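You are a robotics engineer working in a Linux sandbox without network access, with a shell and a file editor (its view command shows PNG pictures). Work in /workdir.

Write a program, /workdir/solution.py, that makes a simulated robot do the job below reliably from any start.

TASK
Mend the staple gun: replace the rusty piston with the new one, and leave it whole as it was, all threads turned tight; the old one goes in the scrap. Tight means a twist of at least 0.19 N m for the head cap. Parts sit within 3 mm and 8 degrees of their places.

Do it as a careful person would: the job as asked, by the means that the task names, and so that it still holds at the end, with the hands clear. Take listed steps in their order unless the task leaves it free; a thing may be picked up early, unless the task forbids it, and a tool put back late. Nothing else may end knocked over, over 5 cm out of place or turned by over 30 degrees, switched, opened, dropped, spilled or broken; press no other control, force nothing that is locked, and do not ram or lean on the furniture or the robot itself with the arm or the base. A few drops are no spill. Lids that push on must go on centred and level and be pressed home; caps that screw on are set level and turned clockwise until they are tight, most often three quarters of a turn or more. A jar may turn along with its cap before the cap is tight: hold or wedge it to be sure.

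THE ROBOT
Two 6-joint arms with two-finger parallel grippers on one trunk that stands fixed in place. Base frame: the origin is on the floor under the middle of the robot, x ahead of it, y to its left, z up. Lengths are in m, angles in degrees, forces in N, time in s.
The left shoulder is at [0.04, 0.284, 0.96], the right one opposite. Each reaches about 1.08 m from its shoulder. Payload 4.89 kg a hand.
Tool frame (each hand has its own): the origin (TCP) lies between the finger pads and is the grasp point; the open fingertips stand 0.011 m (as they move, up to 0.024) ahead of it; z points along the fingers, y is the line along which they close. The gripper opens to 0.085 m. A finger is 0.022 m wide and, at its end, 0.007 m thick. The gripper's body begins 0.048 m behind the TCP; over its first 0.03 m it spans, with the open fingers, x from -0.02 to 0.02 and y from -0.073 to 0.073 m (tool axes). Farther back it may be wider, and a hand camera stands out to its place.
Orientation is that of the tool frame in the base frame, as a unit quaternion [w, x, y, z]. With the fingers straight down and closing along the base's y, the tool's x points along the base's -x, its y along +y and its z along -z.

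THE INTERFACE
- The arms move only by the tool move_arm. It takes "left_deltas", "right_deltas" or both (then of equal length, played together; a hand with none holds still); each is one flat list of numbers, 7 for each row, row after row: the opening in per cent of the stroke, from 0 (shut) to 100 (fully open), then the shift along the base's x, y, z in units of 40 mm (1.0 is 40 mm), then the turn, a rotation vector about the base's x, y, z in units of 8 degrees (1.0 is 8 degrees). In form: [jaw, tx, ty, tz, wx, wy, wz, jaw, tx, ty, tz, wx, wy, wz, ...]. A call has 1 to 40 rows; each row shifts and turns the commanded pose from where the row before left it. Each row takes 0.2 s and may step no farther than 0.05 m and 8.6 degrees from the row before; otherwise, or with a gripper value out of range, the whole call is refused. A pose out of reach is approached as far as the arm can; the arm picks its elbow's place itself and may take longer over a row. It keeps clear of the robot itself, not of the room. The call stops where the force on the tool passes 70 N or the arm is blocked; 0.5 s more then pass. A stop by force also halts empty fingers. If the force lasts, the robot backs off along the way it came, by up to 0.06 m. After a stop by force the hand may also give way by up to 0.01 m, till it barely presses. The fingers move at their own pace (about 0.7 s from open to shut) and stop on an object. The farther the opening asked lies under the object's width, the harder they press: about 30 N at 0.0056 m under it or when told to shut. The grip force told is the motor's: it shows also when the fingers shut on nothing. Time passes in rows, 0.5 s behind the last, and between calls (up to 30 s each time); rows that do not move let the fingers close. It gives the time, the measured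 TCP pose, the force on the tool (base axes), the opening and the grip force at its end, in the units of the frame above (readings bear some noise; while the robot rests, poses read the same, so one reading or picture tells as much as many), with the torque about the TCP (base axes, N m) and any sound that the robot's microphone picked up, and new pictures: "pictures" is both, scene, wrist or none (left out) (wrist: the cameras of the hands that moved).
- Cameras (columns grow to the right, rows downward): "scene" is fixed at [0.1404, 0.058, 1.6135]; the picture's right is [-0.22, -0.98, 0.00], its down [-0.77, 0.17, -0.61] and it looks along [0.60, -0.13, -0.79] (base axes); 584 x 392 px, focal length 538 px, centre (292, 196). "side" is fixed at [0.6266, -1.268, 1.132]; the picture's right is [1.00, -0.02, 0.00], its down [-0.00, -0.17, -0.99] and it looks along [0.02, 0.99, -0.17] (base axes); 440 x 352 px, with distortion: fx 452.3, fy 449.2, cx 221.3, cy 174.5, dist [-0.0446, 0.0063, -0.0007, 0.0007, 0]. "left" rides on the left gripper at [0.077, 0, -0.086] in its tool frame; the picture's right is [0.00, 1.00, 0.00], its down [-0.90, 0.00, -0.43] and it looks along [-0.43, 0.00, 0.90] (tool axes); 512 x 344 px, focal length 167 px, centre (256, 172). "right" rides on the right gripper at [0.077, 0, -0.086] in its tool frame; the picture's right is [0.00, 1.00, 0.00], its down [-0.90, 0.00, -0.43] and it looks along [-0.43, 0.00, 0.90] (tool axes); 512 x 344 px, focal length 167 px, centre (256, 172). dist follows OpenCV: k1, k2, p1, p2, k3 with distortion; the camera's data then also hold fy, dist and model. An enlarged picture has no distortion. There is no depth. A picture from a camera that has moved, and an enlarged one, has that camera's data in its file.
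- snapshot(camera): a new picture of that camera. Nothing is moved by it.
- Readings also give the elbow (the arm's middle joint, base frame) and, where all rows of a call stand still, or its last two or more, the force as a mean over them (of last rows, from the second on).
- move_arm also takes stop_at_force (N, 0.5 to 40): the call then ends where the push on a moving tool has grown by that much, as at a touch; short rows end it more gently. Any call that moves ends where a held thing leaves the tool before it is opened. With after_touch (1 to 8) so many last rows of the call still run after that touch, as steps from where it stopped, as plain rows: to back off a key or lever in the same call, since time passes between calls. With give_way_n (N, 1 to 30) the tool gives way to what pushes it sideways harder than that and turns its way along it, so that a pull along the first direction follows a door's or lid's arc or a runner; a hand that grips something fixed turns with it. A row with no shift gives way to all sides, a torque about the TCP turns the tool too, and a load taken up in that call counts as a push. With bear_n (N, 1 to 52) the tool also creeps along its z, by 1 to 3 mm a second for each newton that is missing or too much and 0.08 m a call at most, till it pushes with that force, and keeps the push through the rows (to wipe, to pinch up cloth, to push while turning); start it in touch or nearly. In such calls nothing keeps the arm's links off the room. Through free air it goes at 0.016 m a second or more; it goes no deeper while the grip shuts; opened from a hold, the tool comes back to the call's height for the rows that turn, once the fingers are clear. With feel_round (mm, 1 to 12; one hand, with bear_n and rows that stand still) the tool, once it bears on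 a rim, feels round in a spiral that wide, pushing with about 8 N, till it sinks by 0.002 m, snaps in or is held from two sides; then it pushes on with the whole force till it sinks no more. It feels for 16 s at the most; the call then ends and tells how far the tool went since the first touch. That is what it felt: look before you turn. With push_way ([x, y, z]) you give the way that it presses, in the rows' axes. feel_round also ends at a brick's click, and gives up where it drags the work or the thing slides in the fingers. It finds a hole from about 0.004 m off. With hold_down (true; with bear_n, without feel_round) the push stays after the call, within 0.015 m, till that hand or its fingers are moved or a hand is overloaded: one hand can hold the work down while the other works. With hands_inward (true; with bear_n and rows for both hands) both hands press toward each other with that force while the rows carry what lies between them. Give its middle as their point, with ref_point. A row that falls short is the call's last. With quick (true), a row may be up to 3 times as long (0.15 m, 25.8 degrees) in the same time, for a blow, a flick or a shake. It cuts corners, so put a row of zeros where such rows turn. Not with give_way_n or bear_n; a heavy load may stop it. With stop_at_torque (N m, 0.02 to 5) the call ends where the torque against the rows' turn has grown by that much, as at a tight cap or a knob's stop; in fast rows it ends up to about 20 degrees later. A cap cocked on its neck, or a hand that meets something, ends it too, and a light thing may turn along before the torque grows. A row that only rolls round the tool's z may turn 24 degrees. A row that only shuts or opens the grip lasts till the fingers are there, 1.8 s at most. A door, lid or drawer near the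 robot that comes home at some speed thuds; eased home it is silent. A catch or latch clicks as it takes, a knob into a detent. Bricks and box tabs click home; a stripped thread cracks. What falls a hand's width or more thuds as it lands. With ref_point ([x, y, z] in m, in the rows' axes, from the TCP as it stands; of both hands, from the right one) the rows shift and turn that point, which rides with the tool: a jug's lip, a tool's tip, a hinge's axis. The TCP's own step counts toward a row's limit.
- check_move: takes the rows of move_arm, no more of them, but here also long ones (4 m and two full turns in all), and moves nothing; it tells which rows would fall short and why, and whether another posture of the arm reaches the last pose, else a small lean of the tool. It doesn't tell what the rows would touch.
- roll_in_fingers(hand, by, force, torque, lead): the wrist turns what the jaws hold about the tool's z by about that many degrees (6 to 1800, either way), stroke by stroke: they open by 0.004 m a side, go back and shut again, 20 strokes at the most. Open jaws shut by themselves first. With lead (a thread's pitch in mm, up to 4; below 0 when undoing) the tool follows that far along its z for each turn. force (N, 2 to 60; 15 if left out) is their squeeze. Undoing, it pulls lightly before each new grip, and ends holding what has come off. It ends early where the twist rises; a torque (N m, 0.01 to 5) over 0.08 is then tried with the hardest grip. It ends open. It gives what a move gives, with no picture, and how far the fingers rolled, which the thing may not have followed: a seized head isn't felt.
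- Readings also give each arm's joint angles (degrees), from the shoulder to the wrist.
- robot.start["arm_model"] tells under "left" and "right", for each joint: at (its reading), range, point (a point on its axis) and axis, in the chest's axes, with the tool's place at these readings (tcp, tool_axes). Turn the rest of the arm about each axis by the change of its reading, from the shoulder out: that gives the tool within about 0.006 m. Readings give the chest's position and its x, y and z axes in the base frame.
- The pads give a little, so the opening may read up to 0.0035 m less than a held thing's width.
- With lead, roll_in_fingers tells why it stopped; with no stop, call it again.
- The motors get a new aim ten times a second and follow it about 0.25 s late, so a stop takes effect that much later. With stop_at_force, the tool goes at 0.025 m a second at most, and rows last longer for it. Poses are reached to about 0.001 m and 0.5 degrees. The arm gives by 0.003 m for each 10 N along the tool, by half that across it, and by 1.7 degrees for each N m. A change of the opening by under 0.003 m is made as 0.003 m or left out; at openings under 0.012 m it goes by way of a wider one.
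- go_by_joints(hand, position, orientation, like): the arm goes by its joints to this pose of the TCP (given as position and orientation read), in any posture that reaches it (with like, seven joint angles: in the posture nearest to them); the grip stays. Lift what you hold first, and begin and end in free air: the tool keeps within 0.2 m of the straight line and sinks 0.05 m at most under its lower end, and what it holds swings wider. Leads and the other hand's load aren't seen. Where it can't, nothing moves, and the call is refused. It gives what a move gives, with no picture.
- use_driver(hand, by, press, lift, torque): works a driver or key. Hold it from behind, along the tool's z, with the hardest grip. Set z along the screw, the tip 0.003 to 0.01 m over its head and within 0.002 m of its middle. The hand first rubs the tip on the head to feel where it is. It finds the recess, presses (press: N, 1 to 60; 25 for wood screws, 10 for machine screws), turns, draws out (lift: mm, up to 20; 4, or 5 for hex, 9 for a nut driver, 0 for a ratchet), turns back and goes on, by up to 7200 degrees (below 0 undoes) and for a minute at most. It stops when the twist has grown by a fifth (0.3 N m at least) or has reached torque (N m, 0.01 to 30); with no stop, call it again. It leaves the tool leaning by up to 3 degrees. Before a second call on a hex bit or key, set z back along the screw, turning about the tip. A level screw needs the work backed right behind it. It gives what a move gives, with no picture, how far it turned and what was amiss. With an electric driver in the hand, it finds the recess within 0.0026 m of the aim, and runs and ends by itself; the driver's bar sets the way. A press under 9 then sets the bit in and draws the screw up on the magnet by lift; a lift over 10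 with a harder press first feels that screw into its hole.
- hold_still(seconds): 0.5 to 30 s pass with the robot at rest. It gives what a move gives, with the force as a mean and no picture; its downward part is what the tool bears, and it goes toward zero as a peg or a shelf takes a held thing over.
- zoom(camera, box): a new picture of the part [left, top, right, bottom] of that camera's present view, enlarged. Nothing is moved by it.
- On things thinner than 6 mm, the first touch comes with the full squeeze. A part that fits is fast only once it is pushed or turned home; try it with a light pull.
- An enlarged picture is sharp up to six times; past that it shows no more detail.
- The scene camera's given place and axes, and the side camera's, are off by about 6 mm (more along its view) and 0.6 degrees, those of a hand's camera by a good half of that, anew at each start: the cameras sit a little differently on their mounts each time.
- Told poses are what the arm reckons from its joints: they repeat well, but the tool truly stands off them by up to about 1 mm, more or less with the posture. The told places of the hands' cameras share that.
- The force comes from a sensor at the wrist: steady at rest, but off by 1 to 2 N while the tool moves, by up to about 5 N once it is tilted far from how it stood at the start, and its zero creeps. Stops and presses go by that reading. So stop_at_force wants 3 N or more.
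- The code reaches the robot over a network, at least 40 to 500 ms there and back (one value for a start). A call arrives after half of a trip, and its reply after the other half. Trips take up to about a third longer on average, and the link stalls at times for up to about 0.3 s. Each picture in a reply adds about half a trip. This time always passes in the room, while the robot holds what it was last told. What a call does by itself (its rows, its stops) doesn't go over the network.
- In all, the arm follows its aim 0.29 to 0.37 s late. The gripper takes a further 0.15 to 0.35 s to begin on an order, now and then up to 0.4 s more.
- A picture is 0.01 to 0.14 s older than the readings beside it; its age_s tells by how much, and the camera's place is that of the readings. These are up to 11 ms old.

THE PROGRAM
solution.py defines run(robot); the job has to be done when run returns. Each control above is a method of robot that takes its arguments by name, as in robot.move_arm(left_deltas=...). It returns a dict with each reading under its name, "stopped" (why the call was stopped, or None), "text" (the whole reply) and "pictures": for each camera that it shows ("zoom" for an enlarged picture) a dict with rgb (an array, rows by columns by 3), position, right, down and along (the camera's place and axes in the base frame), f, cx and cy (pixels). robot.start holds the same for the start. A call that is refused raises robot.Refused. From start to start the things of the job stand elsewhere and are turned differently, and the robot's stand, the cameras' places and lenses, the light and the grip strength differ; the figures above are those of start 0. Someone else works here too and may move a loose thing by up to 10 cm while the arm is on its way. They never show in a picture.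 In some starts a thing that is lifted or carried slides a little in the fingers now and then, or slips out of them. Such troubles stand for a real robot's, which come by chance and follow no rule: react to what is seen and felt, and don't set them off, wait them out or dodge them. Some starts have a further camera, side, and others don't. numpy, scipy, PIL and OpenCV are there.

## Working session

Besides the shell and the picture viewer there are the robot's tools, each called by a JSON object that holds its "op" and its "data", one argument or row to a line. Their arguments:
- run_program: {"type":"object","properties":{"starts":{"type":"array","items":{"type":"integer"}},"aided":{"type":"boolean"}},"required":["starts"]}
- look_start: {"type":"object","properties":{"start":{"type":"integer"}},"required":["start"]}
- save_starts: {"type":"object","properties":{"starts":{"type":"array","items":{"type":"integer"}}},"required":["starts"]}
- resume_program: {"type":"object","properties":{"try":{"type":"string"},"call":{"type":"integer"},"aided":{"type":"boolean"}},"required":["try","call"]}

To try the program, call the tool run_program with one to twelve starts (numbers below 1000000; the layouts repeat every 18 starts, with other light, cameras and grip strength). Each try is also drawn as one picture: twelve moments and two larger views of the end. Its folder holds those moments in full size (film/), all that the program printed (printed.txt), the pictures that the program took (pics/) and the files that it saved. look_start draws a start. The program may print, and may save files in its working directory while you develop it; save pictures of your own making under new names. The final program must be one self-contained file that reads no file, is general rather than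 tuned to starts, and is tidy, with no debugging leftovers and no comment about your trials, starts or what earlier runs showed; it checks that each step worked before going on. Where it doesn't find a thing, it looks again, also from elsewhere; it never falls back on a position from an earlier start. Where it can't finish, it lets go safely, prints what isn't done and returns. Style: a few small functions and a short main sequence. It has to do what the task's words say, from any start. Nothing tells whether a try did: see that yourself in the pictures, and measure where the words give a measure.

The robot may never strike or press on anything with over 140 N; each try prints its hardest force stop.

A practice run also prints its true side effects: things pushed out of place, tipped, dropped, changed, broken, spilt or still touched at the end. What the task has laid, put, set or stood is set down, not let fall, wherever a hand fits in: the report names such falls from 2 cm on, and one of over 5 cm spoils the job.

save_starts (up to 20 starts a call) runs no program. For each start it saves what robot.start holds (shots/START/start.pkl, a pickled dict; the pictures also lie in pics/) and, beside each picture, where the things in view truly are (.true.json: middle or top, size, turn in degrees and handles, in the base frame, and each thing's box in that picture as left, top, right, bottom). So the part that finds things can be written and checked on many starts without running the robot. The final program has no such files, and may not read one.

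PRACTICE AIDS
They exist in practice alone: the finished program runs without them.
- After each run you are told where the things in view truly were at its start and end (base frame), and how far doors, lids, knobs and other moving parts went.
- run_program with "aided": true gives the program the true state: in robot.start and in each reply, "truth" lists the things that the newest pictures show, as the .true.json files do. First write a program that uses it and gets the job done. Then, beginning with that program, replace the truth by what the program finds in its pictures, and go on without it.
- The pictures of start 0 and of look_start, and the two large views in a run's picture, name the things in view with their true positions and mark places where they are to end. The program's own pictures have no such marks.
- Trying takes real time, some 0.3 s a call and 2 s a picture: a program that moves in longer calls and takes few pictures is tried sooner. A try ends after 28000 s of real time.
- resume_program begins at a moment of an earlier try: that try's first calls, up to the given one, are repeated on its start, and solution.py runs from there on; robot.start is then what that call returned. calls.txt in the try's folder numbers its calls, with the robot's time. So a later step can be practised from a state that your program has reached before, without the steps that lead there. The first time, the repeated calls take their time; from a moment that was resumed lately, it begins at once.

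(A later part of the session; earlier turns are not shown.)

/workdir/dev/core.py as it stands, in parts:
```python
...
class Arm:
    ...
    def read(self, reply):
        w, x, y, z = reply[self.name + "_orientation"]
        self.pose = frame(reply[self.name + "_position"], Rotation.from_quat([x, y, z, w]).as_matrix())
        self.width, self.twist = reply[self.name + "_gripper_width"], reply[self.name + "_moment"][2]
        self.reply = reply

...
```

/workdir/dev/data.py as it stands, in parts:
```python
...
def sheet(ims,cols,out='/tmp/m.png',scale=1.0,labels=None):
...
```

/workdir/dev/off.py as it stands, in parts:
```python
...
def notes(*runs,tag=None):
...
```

```bash
cd /workdir && cat dev/job.py
```

```text
# ---------------------------------------------------------------- the parts

Part = namedtuple("Part", "shape least_score width opening squeeze balls")
PISTON_BALLS = np.array([[0, 0, 0, 0.014], *([0, 0, z, 0.004] for z in (0.02, 0.035, 0.05, 0.063, 0.075))])
PARTS = {
    "cap": Part(CAP, 0.55, 0.0515, 0.07, 0.034, np.c_[circle(0.016, 0.04, 6), [0.012] * 6]),
    "valve": Part(VALVE, 0.6, 0.0335, 0.051, 0.026, np.c_[circle(0.01, 0.013, 6), [0.008] * 6]),
    "new piston": Part(PISTON, 0.7, 0.014, 0.03, 0.0, PISTON_BALLS),
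    "rusty piston": Part(None, 0.7, 0.014, 0.03, 0.0, PISTON_BALLS),
    "holder": Part(HOLDER, 0.7, 0.056, STROKE, 0.045, NOTHING),
}
# Heights of the parts' origins over the table, in the whole gun.
SEATS = {"cap": 0.192, "valve": 0.170, "new piston": 0.144, "rusty piston": 0.144}
LYING = frame(0.0139 * UP, turn(Y, 97) @ turn(UP, 180))
FLIP = frame([0, 0, 0], turn(UP, 180))


def grip_on(lean, tips):
    """The tool's pose in a part's frame: leaning from its axis, with the fingertips so far along it."""
    axes = turn(Y, -lean)
    return frame([-0.008 * np.sin(np.radians(lean)), 0, tips] - FINGERTIP * axes[:, 2], axes)


def stem_grips(leans, short_of):
    return np.array([grip_on(lean, short_of - 0.011 * np.sin(np.radians(lean))) for lean in leans])


def either_way(poses):
    return np.concatenate([poses, poses @ FLIP])


# ---------------------------------------------------------------- the bench

class Bench:
    """The robot, what it knows of its hand camera, and where the things are."""

    def __init__(self, robot):
        self.robot, self.arms = robot, [Arm(robot, "left"), Arm(robot, "right")]
        self.arm, self.mount, self.tint = self.arms[0], np.zeros(6), USUAL_TINT
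        self.things, self.overview, self.grip = {}, [], None

    def without(self, name):
        return {other: pose for other, pose in self.things.items() if other != name}

    def on_gun(self, name):
        """Where the part sits in the whole gun."""
        return self.things["gun"] @ frame(SEATS[name] * UP, DOWNWARD)

    def look(self, point, half):
        """An enlarged picture from the hand camera, of what lies within half of the point."""
        local = carry(np.linalg.inv(self.arm.pose @ CAMERA @ mounting(self.mount)), point[None])[0]
        box = HALF_PICTURE * np.clip(FOCAL * half / local[2] / HALF_PICTURE[1], 1 / 6, 1)
        middle = np.clip(HALF_PICTURE + FOCAL * local[:2] / local[2], box, 2 * HALF_PICTURE - box)
        reply = self.robot.zoom(camera=self.arm.name, box=np.r_[middle - box, middle + box].tolist())
        return View(reply["pictures"]["zoom"], self.mount, self.tint)


def roomiest(arm, poses, rooms, costs=0.0):
    """The index of the pose with enough room and the least cost."""
    if rooms.max() < 0.003:
        raise Trouble(f"the {arm.name} arm has no room")
    costs = costs + 2e-5 * abs(arm.spin(poses) - arm.spin(arm.aim))
    return np.where(rooms < 0.003, -np.inf, np.minimum(rooms, 0.03) - costs).argmax()


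def park(arm, things):
    travel(arm, arm.pose_at(arm.base + [0.32, -0.14 * arm.side, 0.24]), things)


def find_gun(bench):
    """Find the gun roughly, and give the work to the nearer arm."""
    pictures = bench.robot.start["pictures"]
    for sideways in (0.0, 0.2, -0.1):
        if sideways:
            for arm in bench.arms:
                arm.glide(arm.pose_at(arm.base + [0.45, -sideways * arm.side, 0.24]))
            pictures = {name: bench.robot.snapshot(camera=name)["pictures"][name] for name in ("scene", "left", "right")}
        views = [View(pictures[name]) for name in ("scene", "left", "right")]
        gun, score = candidates(views, GUN, frame([0.65, 0, TABLE]), 0.7, 0.008, ALL_ROUND)[0]
        if score > 0.65:
            bench.things["gun"] = gun
            bench.arm, other = sorted(bench.arms, key=lambda arm: np.linalg.norm(arm.base - place(gun)))
            return park(other, bench.things)
    raise Trouble("the staple gun is not to be seen")


def overview(bench, centre):
    """Wide and enlarged pictures of the table round the centre, from three places high above it."""
    arm, wide, near = bench.arm, [], []
    outward = unit((centre - arm.base) * [1, 1, 0])
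    middle = arm.base + np.clip((centre - arm.base) @ outward - 0.05, 0.35, 0.7) * outward
    for sideways in (-0.14, 0.0, 0.14):
        travel(arm, arm.pose_at(np.r_[middle[:2], TABLE + 0.43] + sideways * np.cross(UP, outward)), bench.things)
        wide.append(bench.look(centre, 1.0))
        near.append(bench.look(centre, 0.24))
    return wide, near


def calibrate(bench):
    """Find the camera's true mounting and the gun's axis from views of the cap and a touch on it."""
    arm, cap, views, seen = bench.arm, bench.on_gun("cap"), [], []
    across = np.cross(UP, unit((place(cap) - arm.base) * [1, 1, 0]))
    for sideways, height, spin in ((0.05, 0.09, 0), (-0.05, 0.09, 0), (0, 0.045, 0), (0, 0.045, -120), (0, 0.045, 120)):
        arm.glide(arm.pose_at(place(cap) + sideways * across + height * UP, spin))
        view = bench.look(place(cap), 0.04)
        found, score = refine([view], CAP, cap, [0.016, 0.016, 0.008, 0, 0, 0], [0.001, 0.001, 0.004, 0, 0, 0])
        if score > PARTS["cap"].least_score:
            views.append(view.told), seen.append(np.linalg.inv(view.told) @ found)
    if len(views) < 4:
        raise Trouble("the head cap is not to be seen")
    centre = place(np.array(views) @ seen).mean(0)
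    top = height_by_touch(bench, np.r_[centre[:2], place(cap)[2]])

    def misses(x):
        errors = place(np.array(views) @ mounting(x[:6]) @ seen) - np.r_[x[6:], top]
        return np.r_[errors.ravel() / 0.00015, x[:3] / 0.004, x[3:6] / 0.007]

    fit = optimize.least_squares(misses, np.r_[np.zeros(6), centre[:2]], x_scale=0.001).x
    bench.mount = fit[:6]
    bench.things["gun"] = frame(np.r_[fit[6:], top - SEATS["cap"]], bench.things["gun"][:3, :3])
    bench.things["cap"] = bench.on_gun("cap")


def height_by_touch(bench, point):
    """The height of a top face near the point, felt with the shut fingers."""
    arm = bench.arm
    above = frame(point + (FINGERTIP + 0.02) * UP, arm.aim[:3, :3])
    travel(arm, above, bench.things)
    arm.set_jaw(0.0)
    arm.glide(shifted(above, -0.013 * UP))
    if not arm.touches(shifted(above, -0.027 * UP), step=0.0006):
        raise Trouble("the fingers met nothing")
    height = place(arm.pose)[2] - FINGERTIP
    arm.glide(above)
    arm.set_jaw(STROKE)
    return height


def survey(bench):
    """Learn the table's colour, the camera's mounting and the places of all things."""
    things = bench.things
    wide, near = overview(bench, place(things["gun"]))
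    colours = np.concatenate([view.sample(view.log, place(things["gun"]) + square(0.18, 0.01)) for view in wide])
    tints = colours[:, :2] - colours[:, 1:]
    bench.tint = np.median(tints[np.argsort(tints[:, 0])][int(0.55 * len(tints)):int(0.85 * len(tints))], 0)
    for view in wide:
        view.adjust(bench.mount, bench.tint)
    things["gun"] = candidates(wide, GUN, things["gun"], 0.05, 0.005, ALL_ROUND)[0][0]
    calibrate(bench)
    for view in wide + near:
        view.adjust(bench.mount, bench.tint)
    bench.overview, gun = wide, things["gun"]
    things["gun"] = refine(wide, GUN, gun, [0, 0, 0, 0, 0, 6], [0, 0, 0, 0, 0, 1])[0]
    for name, shape, step in (("leaflet", LEAFLET, 0.02), ("tray", TRAY, 0.01), ("holder", HOLDER, 0.005)):
        pose, score = candidates(wide, shape, gun, 0.6, step, ALL_ROUND)[0]
        note(name, pose, score)
        if score > 0.4:
            things[name] = pose
    things["new piston"], score = candidates(near, PISTON, gun @ LYING, 0.4, 0.002, np.arange(0, 360, 6))[0]
    note("new piston", things["new piston"], score)


def look_down_on(bench, point):
    arm = bench.arm
    poses = frame(np.r_[point[:2], TABLE] + lattice(0, 0, [0.24, 0.28, 0.32, 0.36]), DOWNWARD)
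    poses = swivelled(poses[:, None], ALL_ROUND).reshape(-1, 4, 4) @ frame(-place(CAMERA)[0] * X)
    rooms = room(arm, poses, bench.things, arm.jaw, arm.load)
    travel(arm, poses[roomiest(arm, poses, rooms, 0.1 * place(poses)[:, 2])], bench.things)
    return bench.look(point, 0.11)


def locate(bench, name):
    part, guess = PARTS[name], bench.things[name]
    view = look_down_on(bench, place(guess))
    pose, score = candidates([view], part.shape, guess, 0.14, 0.002, np.arange(0, 360, 6))[0]
    note(name, pose, score, view)
    if score < part.least_score:
        raise Trouble(f"the {name} is not to be seen")
    if name == "holder":
        pose, score = refine([view], HOLE, pose, [0.005, 0.005, 0, 0, 0, 0], [0.001] * 6)
        note("hole", pose, score)
    bench.things[name] = pose
    return pose


def plan(bench, arms, name, sources, targets, grips, costs=0.0):
    """The arm, source pose, grip and target pose that leave the most room at both ends."""
    things, opening, plans = bench.without(name), PARTS[name].opening, []
    for arm in arms:
        for grip in grips:
            ends = [(poses @ grip, headroom(arm, poses @ grip, things, opening)) for poses in (sources, targets)]
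            if min(rooms.max() for _, rooms in ends) >= 0.003:
                picks = [roomiest(arm, *ends[0]), roomiest(arm, *ends[1], costs)]
                least = min(0.03, *(rooms[pick] for (_, rooms), pick in zip(ends, picks)))
                lean = max(1 + poses[pick][2, 2] for (poses, _), pick in zip(ends, picks))
                merit = least - 0.03 * lean - 0.02 * (arm is not bench.arm)
                plans.append((merit, arm, sources[picks[0]], grip, targets[picks[1]]))
    if not plans:
        return None
    return max(plans, key=lambda entry: entry[0])[1:]


def close_on(bench, arm, name, tool):
    part = PARTS[name]
    if arm.touches(tool, step=0.004, force=6):
        raise Trouble(f"the fingers met something beside the {name}")
    arm.set_jaw(part.squeeze)
    if not 0.001 < arm.width < part.width + 0.003:
        raise Trouble(f"the fingers did not close on the {name}")


def hold(bench, arm, name, grip):
    bench.things.pop(name, None)
    bench.grip, balls = grip, PARTS[name].balls
    arm.load = np.c_[carry(np.linalg.inv(grip), balls[:, :3]), balls[:, 3]]


def take(bench, arm, name, source, grip):
    arm.set_jaw(PARTS[name].opening)
    travel(arm, shifted(source @ grip, 0.035 * UP), bench.things)
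    if arm is bench.arm:
        lying = source[2, 2] > -0.9
        view = bench.look(place(source), 0.06 if lying else 0.04)
        shape = UPRIGHT if name == "new piston" and not lying else PARTS[name].shape
        if shape:
            source, score = refine([view], shape, source, [0.008, 0.008, 0, 0, 0, 6 * lying], [0.001] * 5 + [1.5])
            note("pre " + name, source, score, view)
            if score < 0.45:
                raise Trouble(f"the {name} has moved")
            arm.glide(shifted(source @ grip, 0.03 * UP))
    close_on(bench, arm, name, source @ grip)
    hold(bench, arm, name, grip)


def let_go(bench, arm, name):
    bench.things[name] = arm.pose @ np.linalg.inv(bench.grip)
    arm.set_jaw(PARTS[name].opening)
    arm.load = NOTHING
    arm.glide(shifted(arm.aim, 0.04 * UP))


def set_down(bench, arm, name, target):
    tool = target @ bench.grip
    travel(arm, shifted(tool, 0.015 * UP), bench.things)
    if not arm.touches(shifted(tool, -0.006 * UP), step=0.001):
        raise Trouble(f"the {name} met nothing to stand on")
    note("down " + name, arm.pose @ np.linalg.inv(bench.grip), place(arm.pose)[2] - place(tool)[2])
    let_go(bench, arm, name)


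def bare_spots(bench, radius):
    """Places on the table near the gun with nothing round them, and how little each is liked."""
    gun = bench.things["gun"]
    spots = place(gun) + square(0.3, 0.02)
    round_them = spots[:, None] + np.r_[circle(radius, 0), circle(radius / 2, 0)]
    bare = np.max([view.sample(view.map("table"), round_them) for view in bench.overview], 0).min(1) > 0.6
    free = gaps(spots, bench.things)
    keep = bare & (free > radius)
    return spots[keep], (0.1 * apart(frame(spots), gun) - 0.3 * np.minimum(free, radius + 0.05))[keep]


def lower_into(bench, name, tool, height, offsets):
    """Lower the held part from the height to its seat, trying the offsets in turn where it is blocked."""
    arm = bench.arm
    for *offset, twist in offsets:
        seat = swivelled(shifted(tool, offset), twist)
        arm.glide(shifted(seat, height * UP))
        arm.touches(shifted(seat, -0.005 * UP), step=0.002)
        height = place(arm.pose)[2] - place(tool)[2]
        note("insert " + name, arm.pose, height)
        if height < 0.004:
            return
        height += 0.005
        arm.glide(shifted(seat, height * UP))
    raise Trouble(f"the {name} does not go in")


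def search_pattern(step, twists=()):
    shifts = np.r_[circle(step, 0, 6), circle(2 * step, 0, 12)]
    return np.r_[lattice(0, 0, 0, [0, *twists]), np.c_[shifts, np.zeros(len(shifts))]]


# ---------------------------------------------------------------- the steps

def lay_piston_clear(bench):
    """Move the new piston to where there is room to take it by its stem."""
    arm, piston = bench.arm, bench.things["new piston"]
    spots, costs = bare_spots(bench, 0.07)
    best = np.argsort(costs)[:25]
    targets = frame(spots[best, None], turn(UP, ALL_ROUND)).reshape(-1, 4, 4) @ frame(-0.03 * X) @ LYING
    later = headroom(arm, targets @ stem_grips([45], -0.0055)[0], bench.without("new piston"), 0.03)
    grips = either_way(np.r_[stem_grips([68, 83], -0.0055), [grip_on(lean, z) for lean in (68, 83, 98) for z in (0.022, 0.04)]])
    chosen = plan(bench, [arm], "new piston", piston[None], targets, grips, np.repeat(costs[best], len(ALL_ROUND)) - np.minimum(later, 0.04))
    if not chosen:
        raise Trouble("there is no room to take the new piston")
    _, source, grip, target = chosen
    take(bench, arm, "new piston", source, grip)
    set_down(bench, arm, "new piston", target)


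def stand_new_piston(bench):
    arm = bench.arm
    for _ in range(3):
        holder = locate(bench, "holder")
        piston = locate(bench, "new piston")
        standing = swivelled(holder @ frame(0.082 * UP, DOWNWARD), ALL_ROUND)
        chosen = plan(bench, [arm], "new piston", piston[None], standing, stem_grips(range(30, 66, 5), -0.0055))
        if chosen:
            break
        lay_piston_clear(bench)
    _, source, grip, target = chosen
    take(bench, arm, "new piston", source, grip)
    travel(arm, shifted(target @ grip, 0.092 * UP), bench.things)
    note("held leaning", arm.pose @ np.linalg.inv(grip), 0, bench.look(place(target) + 0.035 * UP, 0.065))
    lower_into(bench, "new piston", target @ grip, 0.082, search_pattern(0.004))
    let_go(bench, arm, "new piston")


def stroke(arm, point, degrees, lead=0.0015, **options):
    """Turn the tool about its axis by the degrees, following the thread."""
    start = arm.spin(arm.aim)
    end = arm.pose_at(point - lead * degrees / 360 * UP, start + degrees)
    return arm.follow(arm.line(arm.aim, end, roll=options.pop("roll", 20)), **options)


def take_cap_off(bench):
    arm, part, grip = bench.arm, PARTS["cap"], frame(0.016 * UP)
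    point = place(bench.on_gun("cap") @ grip)
    arm.set_jaw(part.opening)
    travel(arm, arm.pose_at(point + 0.045 * UP, 150), bench.things)
    close_on(bench, arm, "cap", arm.pose_at(point, 150))
    for _ in range(8):
        if not stroke(arm, point, -300):
            raise Trouble("the cap does not turn")
        point = point + 0.00125 * UP
        if not arm.touches(shifted(arm.aim, 0.005 * UP), step=0.0005, force=5):
            break
        arm.set_jaw(part.opening)
        arm.glide(arm.pose_at(point, 150))
        arm.set_jaw(part.squeeze)
    else:
        raise Trouble("the cap does not come off")
    hold(bench, arm, "cap", grip)
    bench.things["valve"] = bench.on_gun("valve")
    set_aside(bench, "cap", 0.05)


def set_aside(bench, name, height):
    arm = bench.arm
    spots, costs = bare_spots(bench, 0.05)
    best = np.argsort(costs)[:40]
    targets = frame(spots[best, None] + height * UP, turn(UP, ALL_ROUND) @ DOWNWARD).reshape(-1, 4, 4)
    tools = targets @ bench.grip
    rooms = headroom(arm, tools, bench.things, STROKE)
    set_down(bench, arm, name, targets[roomiest(arm, tools, rooms, np.repeat(costs[best], len(ALL_ROUND)))])


def take_from_above(bench, name, grip):
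    arm, poses = bench.arm, swivelled(bench.things[name], np.array([90, 270]) if name == "new piston" else ALL_ROUND)
    rooms = headroom(arm, poses @ grip, bench.without(name), PARTS[name].opening)
    take(bench, arm, name, poses[roomiest(arm, poses @ grip, rooms, 5e-5 * abs(arm.spin(poses @ grip)))], grip)


def take_valve_out(bench):
    take_from_above(bench, "valve", grip_on(0, 0.018))
    bench.things["rusty piston"] = bench.on_gun("rusty piston")
    set_aside(bench, "valve", 0.02)


def scrap_rusty_piston(bench):
    name, tray = "rusty piston", bench.things["tray"]
    middles = tray @ frame(0.004 * UP + lattice([-0.012, 0, 0.012], 0, 0)[:, None], turn(UP, ALL_ROUND)).reshape(-1, 4, 4)
    targets = middles @ frame(-0.029 * X) @ LYING
    grips = either_way(stem_grips(range(20, 66, 7), -0.0085))
    chosen = plan(bench, bench.arms, name, swivelled(bench.things[name], ALL_ROUND), targets, grips)
    if not chosen:
        raise Trouble("neither arm can lay the rusty piston in the scrap")
    arm, source, grip, target = chosen
    if arm is not bench.arm:
        park(bench.arm, bench.things)
    take(bench, arm, name, source, grip)
    set_down(bench, arm, name, target)
    if arm is not bench.arm:
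        park(arm, bench.things)


def fit_part(bench, name, grip, height, entry):
    arm = bench.arm
    take_from_above(bench, name, grip)
    if "piston" in name:
        arm.glide(shifted(arm.aim, 0.1 * UP))
        note("lifted " + name, arm.pose @ np.linalg.inv(grip), 0, bench.look(place(arm.pose @ np.linalg.inv(grip)) - 0.02 * UP, 0.035))
    tools = swivelled(bench.on_gun(name), np.array([0, 180])) @ grip
    tool = tools[abs(arm.spin(tools)).argmin()]
    travel(arm, shifted(tool, height * UP), bench.things)
    note("held " + name, arm.pose @ np.linalg.inv(grip), 0, bench.look(place(arm.pose @ np.linalg.inv(grip)) - 0.03 * UP * ("piston" in name), 0.04))
    lower_into(bench, name, tool, entry, search_pattern(0.0012, (15, -15, 30, -30) if "piston" in name else ()))
    let_go(bench, arm, name)


def screw_cap_on(bench):
    arm, part, grip = bench.arm, PARTS["cap"], frame(0.016 * UP)
    take_from_above(bench, "cap", grip)
    point = place(bench.on_gun("cap") @ grip)
    travel(arm, arm.pose_at(point + 0.06 * UP, -150), bench.things)
    note("held cap", arm.pose @ np.linalg.inv(grip), 0, bench.look(place(arm.pose @ np.linalg.inv(grip)), 0.04))
    arm.touches(arm.pose_at(point, -150))
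    note("cap rests", arm.pose, place(arm.pose)[2] - point[2])
    for _ in range(8):
        stroke(arm, place(arm.aim), 300, roll=15, bear_n=5, stop_at_torque=0.1)
        note("stroke", arm.pose, place(arm.pose)[2] - point[2])
        if arm.reply["stopped"]:
            break
        arm.set_jaw(part.opening)
        arm.aim = shifted(arm.aim, (place(arm.pose) - place(arm.aim))[2] * UP)
        arm.glide(arm.pose_at(np.r_[point[:2], place(arm.pose)[2]], -150))
        arm.set_jaw(part.squeeze)
    for _ in range(20):
        if abs(arm.twist) > 0.28:
            break
        stroke(arm, place(arm.aim), 3)
    hold(bench, arm, "cap", grip)
    let_go(bench, arm, "cap")


def run(robot):
    bench = Bench(robot)
    try:
        find_gun(bench)
        survey(bench)
        stand_new_piston(bench)
        take_cap_off(bench)
        take_valve_out(bench)
        scrap_rusty_piston(bench)
        fit_part(bench, "new piston", grip_on(0, -0.008), 0.1, 0.05)
        fit_part(bench, "valve", grip_on(0, 0.018), 0.03, 0.02)
        screw_cap_on(bench)
        park(bench.arm, bench.things)
    except Trouble as trouble:
        print("Not done:", trouble)
```

View /workdir/start0/pics/000_scene.png

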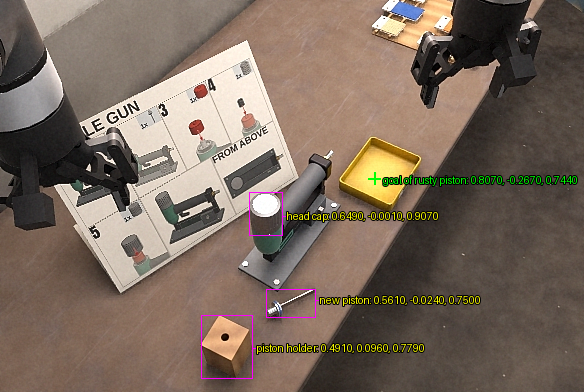

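```bash
cd /workdir && cat dev/data.py && cat /tmp/v8.py; ls runs | tail -20; nproc; free -g | head -2; sed -n 1,400p runs/019_start6/log.txt | cut -c1-190 | sed -n 20,140p
```

```text
import pickle,glob,numpy as np,cv2
def load(pat='runs/011_start*'):
    out={}
    for d in sorted(glob.glob('/workdir/'+pat),key=lambda s:int(s.split('start')[-1])):
        try: out[int(d.split('start')[-1])]=pickle.load(open(d+'/data.pkl','rb'))
        except FileNotFoundError: pass
    return out
def sheet(ims,cols,out='/tmp/m.png',scale=1.0,labels=None):
    ims=[np.ascontiguousarray(np.clip(i,0,255).astype('u1')) for i in ims]
    ims=[cv2.cvtColor(i,cv2.COLOR_GRAY2RGB) if i.ndim==2 else i for i in ims]
    if scale!=1: ims=[cv2.resize(i,None,fx=scale,fy=scale,interpolation=cv2.INTER_AREA if scale<1 else cv2.INTER_CUBIC) for i in ims]
    h=max(i.shape[0] for i in ims);w=max(i.shape[1] for i in ims);rows=(len(ims)+cols-1)//cols
    M=np.zeros((h*rows,w*cols,3),'u1')
    for k,i in enumerate(ims):
        if labels: cv2.putText(i,str(labels[k]),(3,14),0,0.5,(0,255,0),1)
        M[(k//cols)*h:(k//cols)*h+i.shape[0],(k%cols)*w:(k%cols)*w+i.shape[1]]=i
    cv2.imwrite(out,M[...,::-1])
exec(open('/workdir/dev/off.py').read())
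N=[n for r in sys.argv[1:] for n in pickle.load(open(f'/workdir/runs/{r}/notes.pkl','rb'))]
sheet([n['picture']['rgb'] for n in N],4,scale=0.7,labels=[n['tag'] for n in N])
017_start4
017_start5
017_start6
017_start7
017_start8
017_start9
018_start1
018_start5
019_start10
019_start13
019_start15
019_start17
019_start2
019_start3
019_start4
019_start5
019_start6
019_start7
019_start8
019_start9
2
               total        used        free      shared  buff/cache   available
Mem:               3           0           3           0           0           3
  26 t38 l n2 j100 [0.6509 0.1399 0.9753] F [ 0.4  0.6 -0.8] Mz -0.03 w 0.0847 g 0.0
#26 leaflet [0.8732 0.3158 0.7401] 0.8081
#26 tray [ 0.8559 -0.121   0.7401] 0.6193
#26 holder [0.473  0.1635 0.7401] 1.0534
#26 new piston [0.6891 0.2515 0.754 ] 0.5709
  27 t43 l n9 j100 [0.406  0.1255 0.9803] F [0.  0.3 0. ] Mz 0.01 w 0.0847 g 0.1
#28 holder [0.4691 0.1631 0.7401] 0.7905
#28 hole [0.4733 0.1628 0.7401] 0.8980
  29 t46 l n8 j100 [0.6347 0.1976 0.9805] F [-0.2  1.2  0.6] Mz 0.0 w 0.0847 g 0.1
#30 new piston [0.69   0.2502 0.754 ] 0.9179
  31 t51 l n2 j35 [0.6345 0.1976 0.9804] F [-0.3  0.7  0.7] Mz 0.0 w 0.0301 g 0.2
  32 t56 l n24 j35 [0.7039 0.2604 0.8071] F [0.2 0.9 0.4] Mz 0.03 w 0.0301 g 0.1
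#33 pre new piston [0.6903 0.2498 0.754 ] 0.8307
  34 t58 l n1 j35 [0.7053 0.2594 0.802 ] F [-0.1  0.8  0.8] Mz 0.0 w 0.0301 g 0.3
  35 t60 l n8 j35 stop_at_force=6 [0.7049 0.2592 0.7712] F [0.1 0.8 0.5] Mz 0.02 w 0.0301 g 0.1
     truth new piston [0.665, 0.236, 0.75] 120.0 83 [46.   0.6 21.3]
  36 t62 l n2 j0 [0.7048 0.2592 0.7712] F [0.1 1.1 0.4] Mz 0.01 w 0.014 g 32.0
     truth new piston [0.549, 0.302, 0.766] 179.0 83 [45.9  0.2 20.8]
  37 t65 l n10 j0 [0.5492 0.3479 0.7869] F [ 0.1  0.6 -0.1] Mz -0.01 w 0.014 g 32.0
     truth new piston [0.549, 0.302, 0.75] 180.0 83 [45.9 -0.2 21.3]
  38 t69 l n22 j0 stop_at_force=4.0 [0.5488 0.3479 0.7713] F [0.5 0.8 1.2] Mz -0.02 w 0.014 g 31.7 stopped in row 18 (left hand): touch
#38 down new piston [0.5488 0.3306 0.7537] -0.0003
  39 t71 l n2 j35 [0.5488 0.3479 0.7713] F [0.2 1.  0.7] Mz -0.01 w 0.0304 g 0.0
  40 t72 l n2 j35 [0.5483 0.3477 0.8107] F [ 0.1  0.4 -0.3] Mz -0.01 w 0.0304 g 0.1
  41 t74 l n8 j35 [0.4933 0.2378 0.9802] F [ 0.5  1.4 -0.4] Mz -0.01 w 0.0304 g 0.0
#42 holder [0.4726 0.1632 0.7401] 1.0084
#42 hole [0.4726 0.1634 0.7401] 0.9640
  43 t77 l n7 j35 [0.549  0.4079 0.9802] F [ 0.6  0.3 -0.1] Mz 0.01 w 0.0304 g 0.1
#44 new piston [0.5478 0.3312 0.7537] 0.9250
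  45 t81 l n11 j35 [0.5487 0.3604 0.8027] F [1.  0.8 0.9] Mz -0.17 w 0.0304 g 0.1
#46 pre new piston [0.5487 0.3317 0.7537] 0.8880
  47 t82 l n1 j35 [0.5487 0.3605 0.7969] F [0.7 1.  0.3] Mz -0.15 w 0.0304 g 0.1
  48 t85 l n8 j35 stop_at_force=6 [0.5492 0.3607 0.7675] F [ 1.6 -0.2  0.1] Mz -0.22 w 0.0304 g 0.1
     truth new piston [0.548, 0.302, 0.75] 179.0 83 [31.1  0.7 52.9]
  49 t87 l n2 j0 [0.5492 0.3608 0.7675] F [ 1.3 -0.3  0.2] Mz -0.18 w 0.014 g 31.9
     truth new piston [0.473, 0.162, 0.884] 127.0 0 [30.9  0.1 52.7]
  50 t91 l n19 j0 [0.4648 0.1561 0.9443] F [0.1 1.5 0.1] Mz -0.09 w 0.014 g 31.8
#51 held leaning [0.4729 0.1619 0.9137] 0.0000
     truth new piston [0.473, 0.163, 0.874] 127.0 0 [31.2  0.4 53.2]
  52 t93 l n1 j0 [0.4649 0.1568 0.9348] F [-0.6  1.1  0.6] Mz -0.08 w 0.014 g 31.7
     truth new piston [0.473, 0.163, 0.794] 127.0 0 [31.4  0.6 52.8]
  53 t102 l n40 j0 stop_at_force=4.0 [0.4653 0.1569 0.8546] F [-1.4  1.   0.5] Mz -0.11 w 0.014 g 31.6
     truth new piston [0.473, 0.163, 0.793] 127.0 0 [31.3  0.5 53. ]
  54 t103 l n4 j0 stop_at_force=4.0 [0.4651 0.1568 0.8537] F [-1.2  0.8  1.3] Mz -0.12 w 0.014 g 31.5 stopped in row 4 (left hand): touch
#54 insert new piston [0.4651 0.1568 0.8537] 0.0010
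  55 t105 l n2 j35 [0.465  0.1569 0.8537] F [-1.2  1.   0.7] Mz -0.11 w 0.0304 g 0.1
  56 t106 l n2 j35 [0.4652 0.157  0.893 ] F [-1.2  1.3 -0.2] Mz -0.15 w 0.0304 g 0.1
  57 t108 l n2 j82 [0.465  0.1569 0.8938] F [-1.   1.6  0.6] Mz -0.15 w 0.0703 g 0.0
  58 t116 l n34 j82 [0.6506 0.1406 0.9632] F [0.4 0.4 0.8] Mz 0.01 w 0.0703 g 0.0
  59 t117 l n1 j82 [0.6489 0.1401 0.9608] F [0.9 1.1 0.2] Mz 0.0 w 0.0703 g 0.1
  60 t120 l n12 j82 stop_at_force=6 [0.6489 0.1402 0.9166] F [0.6 0.7 0.4] Mz 0.01 w 0.0703 g 0.1
  61 t122 l n2 j40 [0.6489 0.1401 0.9168] F [0.3 0.4 1.2] Mz 0.01 w 0.0522 g 31.4
     truth head cap [0.649, 0.14, 0.908] -105.0 0 [-0.1  0.1 10. ]
  62 t126 l n16 j40 [0.6491 0.1401 0.918 ] F [0.5 1.2 0. ] Mz -0.04 w 0.0522 g 31.9
  63 t128 l n11 j40 stop_at_force=5 [0.6491 0.1401 0.918 ] F [-0.2  0.6 -1.4] Mz 0.02 w 0.0522 g 31.8 stopped in row 6 (left hand): touch
  64 t130 l n2 j82 [0.6491 0.1401 0.918 ] F [0.  0.9 0.1] Mz 0.01 w 0.07 g 0.0
  65 t134 l n16 j82 [0.649  0.1403 0.9182] F [ 0.3  0.5 -0.2] Mz -0.01 w 0.07 g 0.0
  66 t136 l n2 j40 [0.6491 0.1402 0.9184] F [ 0.7 -0.2  0.1] Mz 0.0 w 0.0514 g 31.7
     truth head cap [0.649, 0.14, 0.91] -165.0 0 [-0.1  0.   9.8]
  67 t140 l n16 j40 [0.6491 0.14   0.9198] F [ 0.9  0.7 -0.1] Mz -0.05 w 0.0514 g 31.5
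  68 t142 l n11 j40 stop_at_force=5 [0.6491 0.14   0.9198] F [ 0.4  0.3 -1.4] Mz 0.02 w 0.0514 g 31.5 stopped in row 6 (left hand): touch
  69 t143 l n2 j82 [0.6491 0.1399 0.9198] F [ 0.7  0.3 -0.3] Mz -0.01 w 0.07 g 0.1
  70 t147 l n15 j82 [0.6486 0.14   0.9183] F [ 0.3  0.7 -0.4] Mz 0.0 w 0.07 g 0.2
  71 t149 l n2 j40 [0.6487 0.1399 0.9184] F [ 0.4 -0.1  0. ] Mz 0.0 w 0.0508 g 31.7
     truth head cap [0.649, 0.14, 0.911] 135.0 0 [0.6 0.1 8.7]
  72 t153 l n16 j40 [0.6486 0.1405 0.9197] F [-0.3  0.3  0.2] Mz -0.07 w 0.0508 g 31.4
  73 t155 l n11 j40 stop_at_force=5 [0.6486 0.1405 0.9197] F [-0.4  1.  -1. ] Mz -0.02 w 0.0508 g 32.0 stopped in row 5 (left hand): touch
  74 t156 l n2 j82 [0.6486 0.1405 0.9197] F [ 0.2  0.5 -0.2] Mz -0.03 w 0.07 g 0.0
  75 t160 l n15 j82 [0.6485 0.1404 0.9198] F [ 0.3  1.  -0.5] Mz -0.01 w 0.07 g 0.1
  76 t162 l n2 j40 [0.6486 0.1401 0.9201] F [ 0.8 -1.1  0.1] Mz 0.0 w 0.0522 g 31.7
     truth head cap [0.649, 0.14, 0.912] 75.0 0 [ 0.2 -0.1  8.8]
  77 t166 l n16 j40 [0.6488 0.1401 0.9208] F [ 0.2  0.9 -0.3] Mz -0.03 w 0.0522 g 31.8
     truth head cap [0.649, 0.14, 0.917] 75.0 0 [-0.2 -0.1  9.8]
  78 t169 l n11 j40 stop_at_force=5 [0.6491 0.1399 0.9268] F [ 0.6  0.9 -1.4] Mz -0.01 w 0.0522 g 32.2
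     truth head cap [0.575, -0.002, 0.766] 149.0 90 
  79 t171 l n12 j40 [0.6419 0.1554 1.0215] F [-0.4  0.7  0.2] Mz 0.0 w 0.0339 g 0.0 heard: thud, thud stopped in row 5 (left hand): the held thing left the tool; the commanded pose is now th
```

```bash
cd /workdir && cat > /tmp/a.py <<'E'
exec(open('/workdir/dev/off.py').read())
N=notes('019*',tag=['held new piston','lifted new piston','held leaning'])
S=[n for n in N if n['run'] in ('019:3','019:5','019:8','019:15')]
sheet([n['picture']['rgb'] for n in S],3,labels=[n['run']+n['tag']+str(n['truth'].get('new piston',{}).get('yaw')) for n in S])
print(S[0]['truth']['new piston'],S[0]['picture']['f'],S[1]['picture']['f'],S[2]['picture']['f'])
E
python3 /tmp/a.py
```

```text
{'name': 'new piston', 'centre': [0.642, 0.199, 0.884], 'size': [0.027, 0.027, 0.098], 'yaw': 63.0, 'tilt': 1, 'foot_top_z': [0.835, 0.933]} 404.0 755.1 699.9
```

View /tmp/m.png

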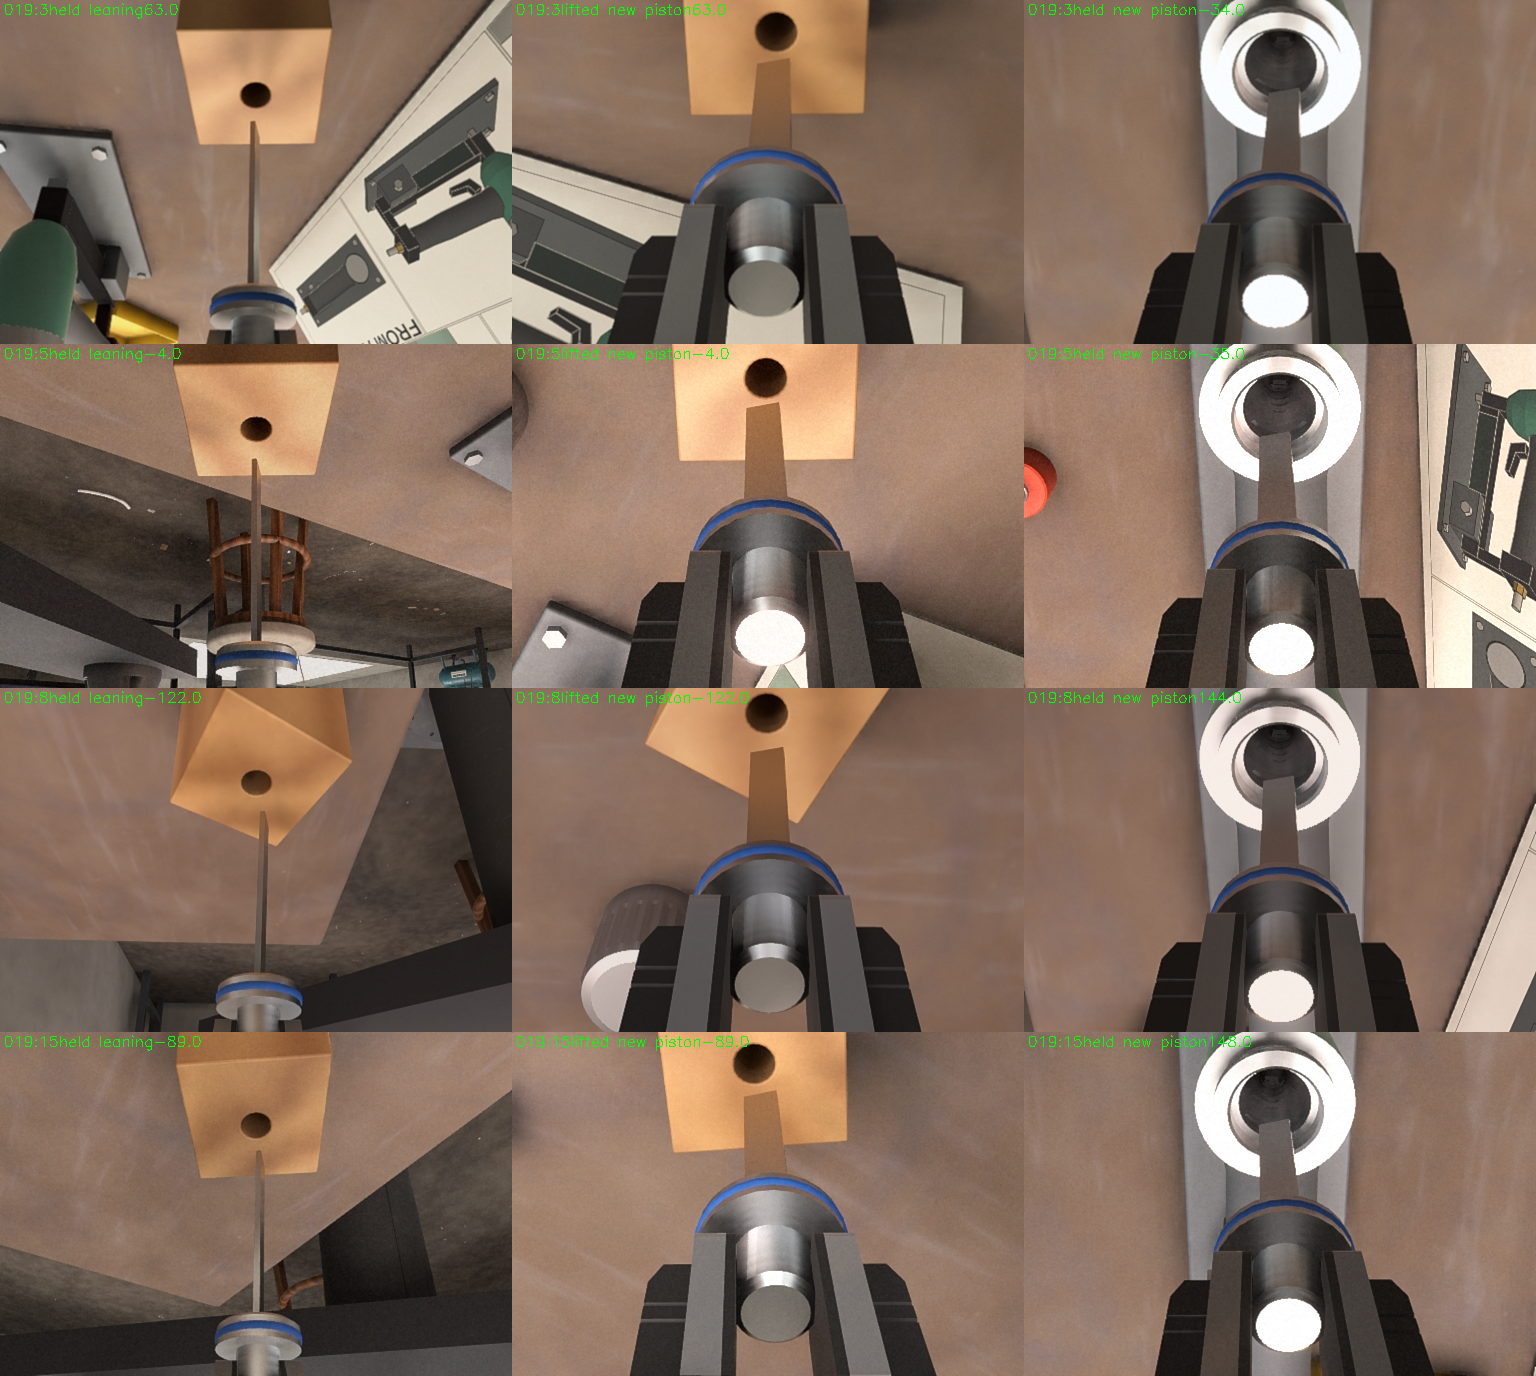

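```bash
cd /workdir && cat > /tmp/a.py <<'E'
exec(open('/workdir/dev/off.py').read())
N=notes('019*',tag=['pre valve','held valve','pre cap','held cap','pre rusty piston'])
S=[n for n in N if n['run'] in ('019:3','019:8')]
sheet([n['picture']['rgb'] for n in S],3,labels=[n['run']+n['tag'] for n in S])
print([ (k,v) for k,v in S[-1]['truth'].items()])
E
python3 /tmp/a.py
```

```text
[('new piston', {'name': 'new piston', 'centre': [0.719, -0.002, 0.855], 'size': [0.027, 0.027, 0.098], 'yaw': 144.0, 'tilt': 0, 'foot_top_z': [0.806, 0.904]}), ('head cap', {'name': 'head cap', 'centre': [0.719, -0.001, 0.966], 'size': [0.052, 0.051, 0.05], 'yaw': -140.0, 'tilt': 0, 'foot_top_z': [0.94, 0.991]}), ('scrap', {'name': 'scrap', 'top': [0.89, -0.257, 0.744], 'size': [0.144, 0.114], 'yaw': -68.0}), ('piston holder', {'name': 'piston holder', 'centre': [0.53, 0.075, 0.779], 'size': [0.056, 0.056, 0.078], 'yaw': -73.0, 'tilt': 0, 'foot_top_z': [0.74, 0.818]}), ('leaflet', {'name': 'leaflet', 'centre': [0.941, 0.112, 0.873], 'size': [0.42, 0.193, 0.265], 'yaw': -59.0, 'tilt': 0, 'foot_top_z': [0.74, 1.005]}), ('scrap tray', {'name': 'scrap tray', 'centre': [0.89, -0.257, 0.755], 'size': [0.15, 0.12, 0.03], 'yaw': -68.0, 'tilt': 0, 'foot_top_z': [0.74, 0.77]}), ('head valve', {'name': 'head valve', 'centre': [0.72, -0.002, 0.903], 'size': [0.034, 0.034, 0.027], 'yaw': -75.0, 'tilt': 0, 'foot_top_z': [0.89, 0.917]}), ('valve spring', {'name': 'valve spring', 'centre': [0.72, -0.002, 0.918], 'size': [0.016, 0.016, 0.016], 'yaw': -75.0, 'tilt': 0, 'foot_top_z': [0.91, 0.926]}), ('rusty piston', {'name': 'rusty piston', 'centre': [0.884, -0.248, 0.754], 'size': [0.027, 0.027, 0.098], 'yaw': -172.0, 'tilt': 83, 'foot_top_z': [0.732, 0.776]}), ('brown swatch', {'name': 'brown swatch', 'centre':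 [1.24, -0.571, 0.756], 'size': [0.058, 0.162, 0.005], 'yaw': -45.0, 'tilt': 0, 'foot_top_z': [0.754, 0.759]})]
```

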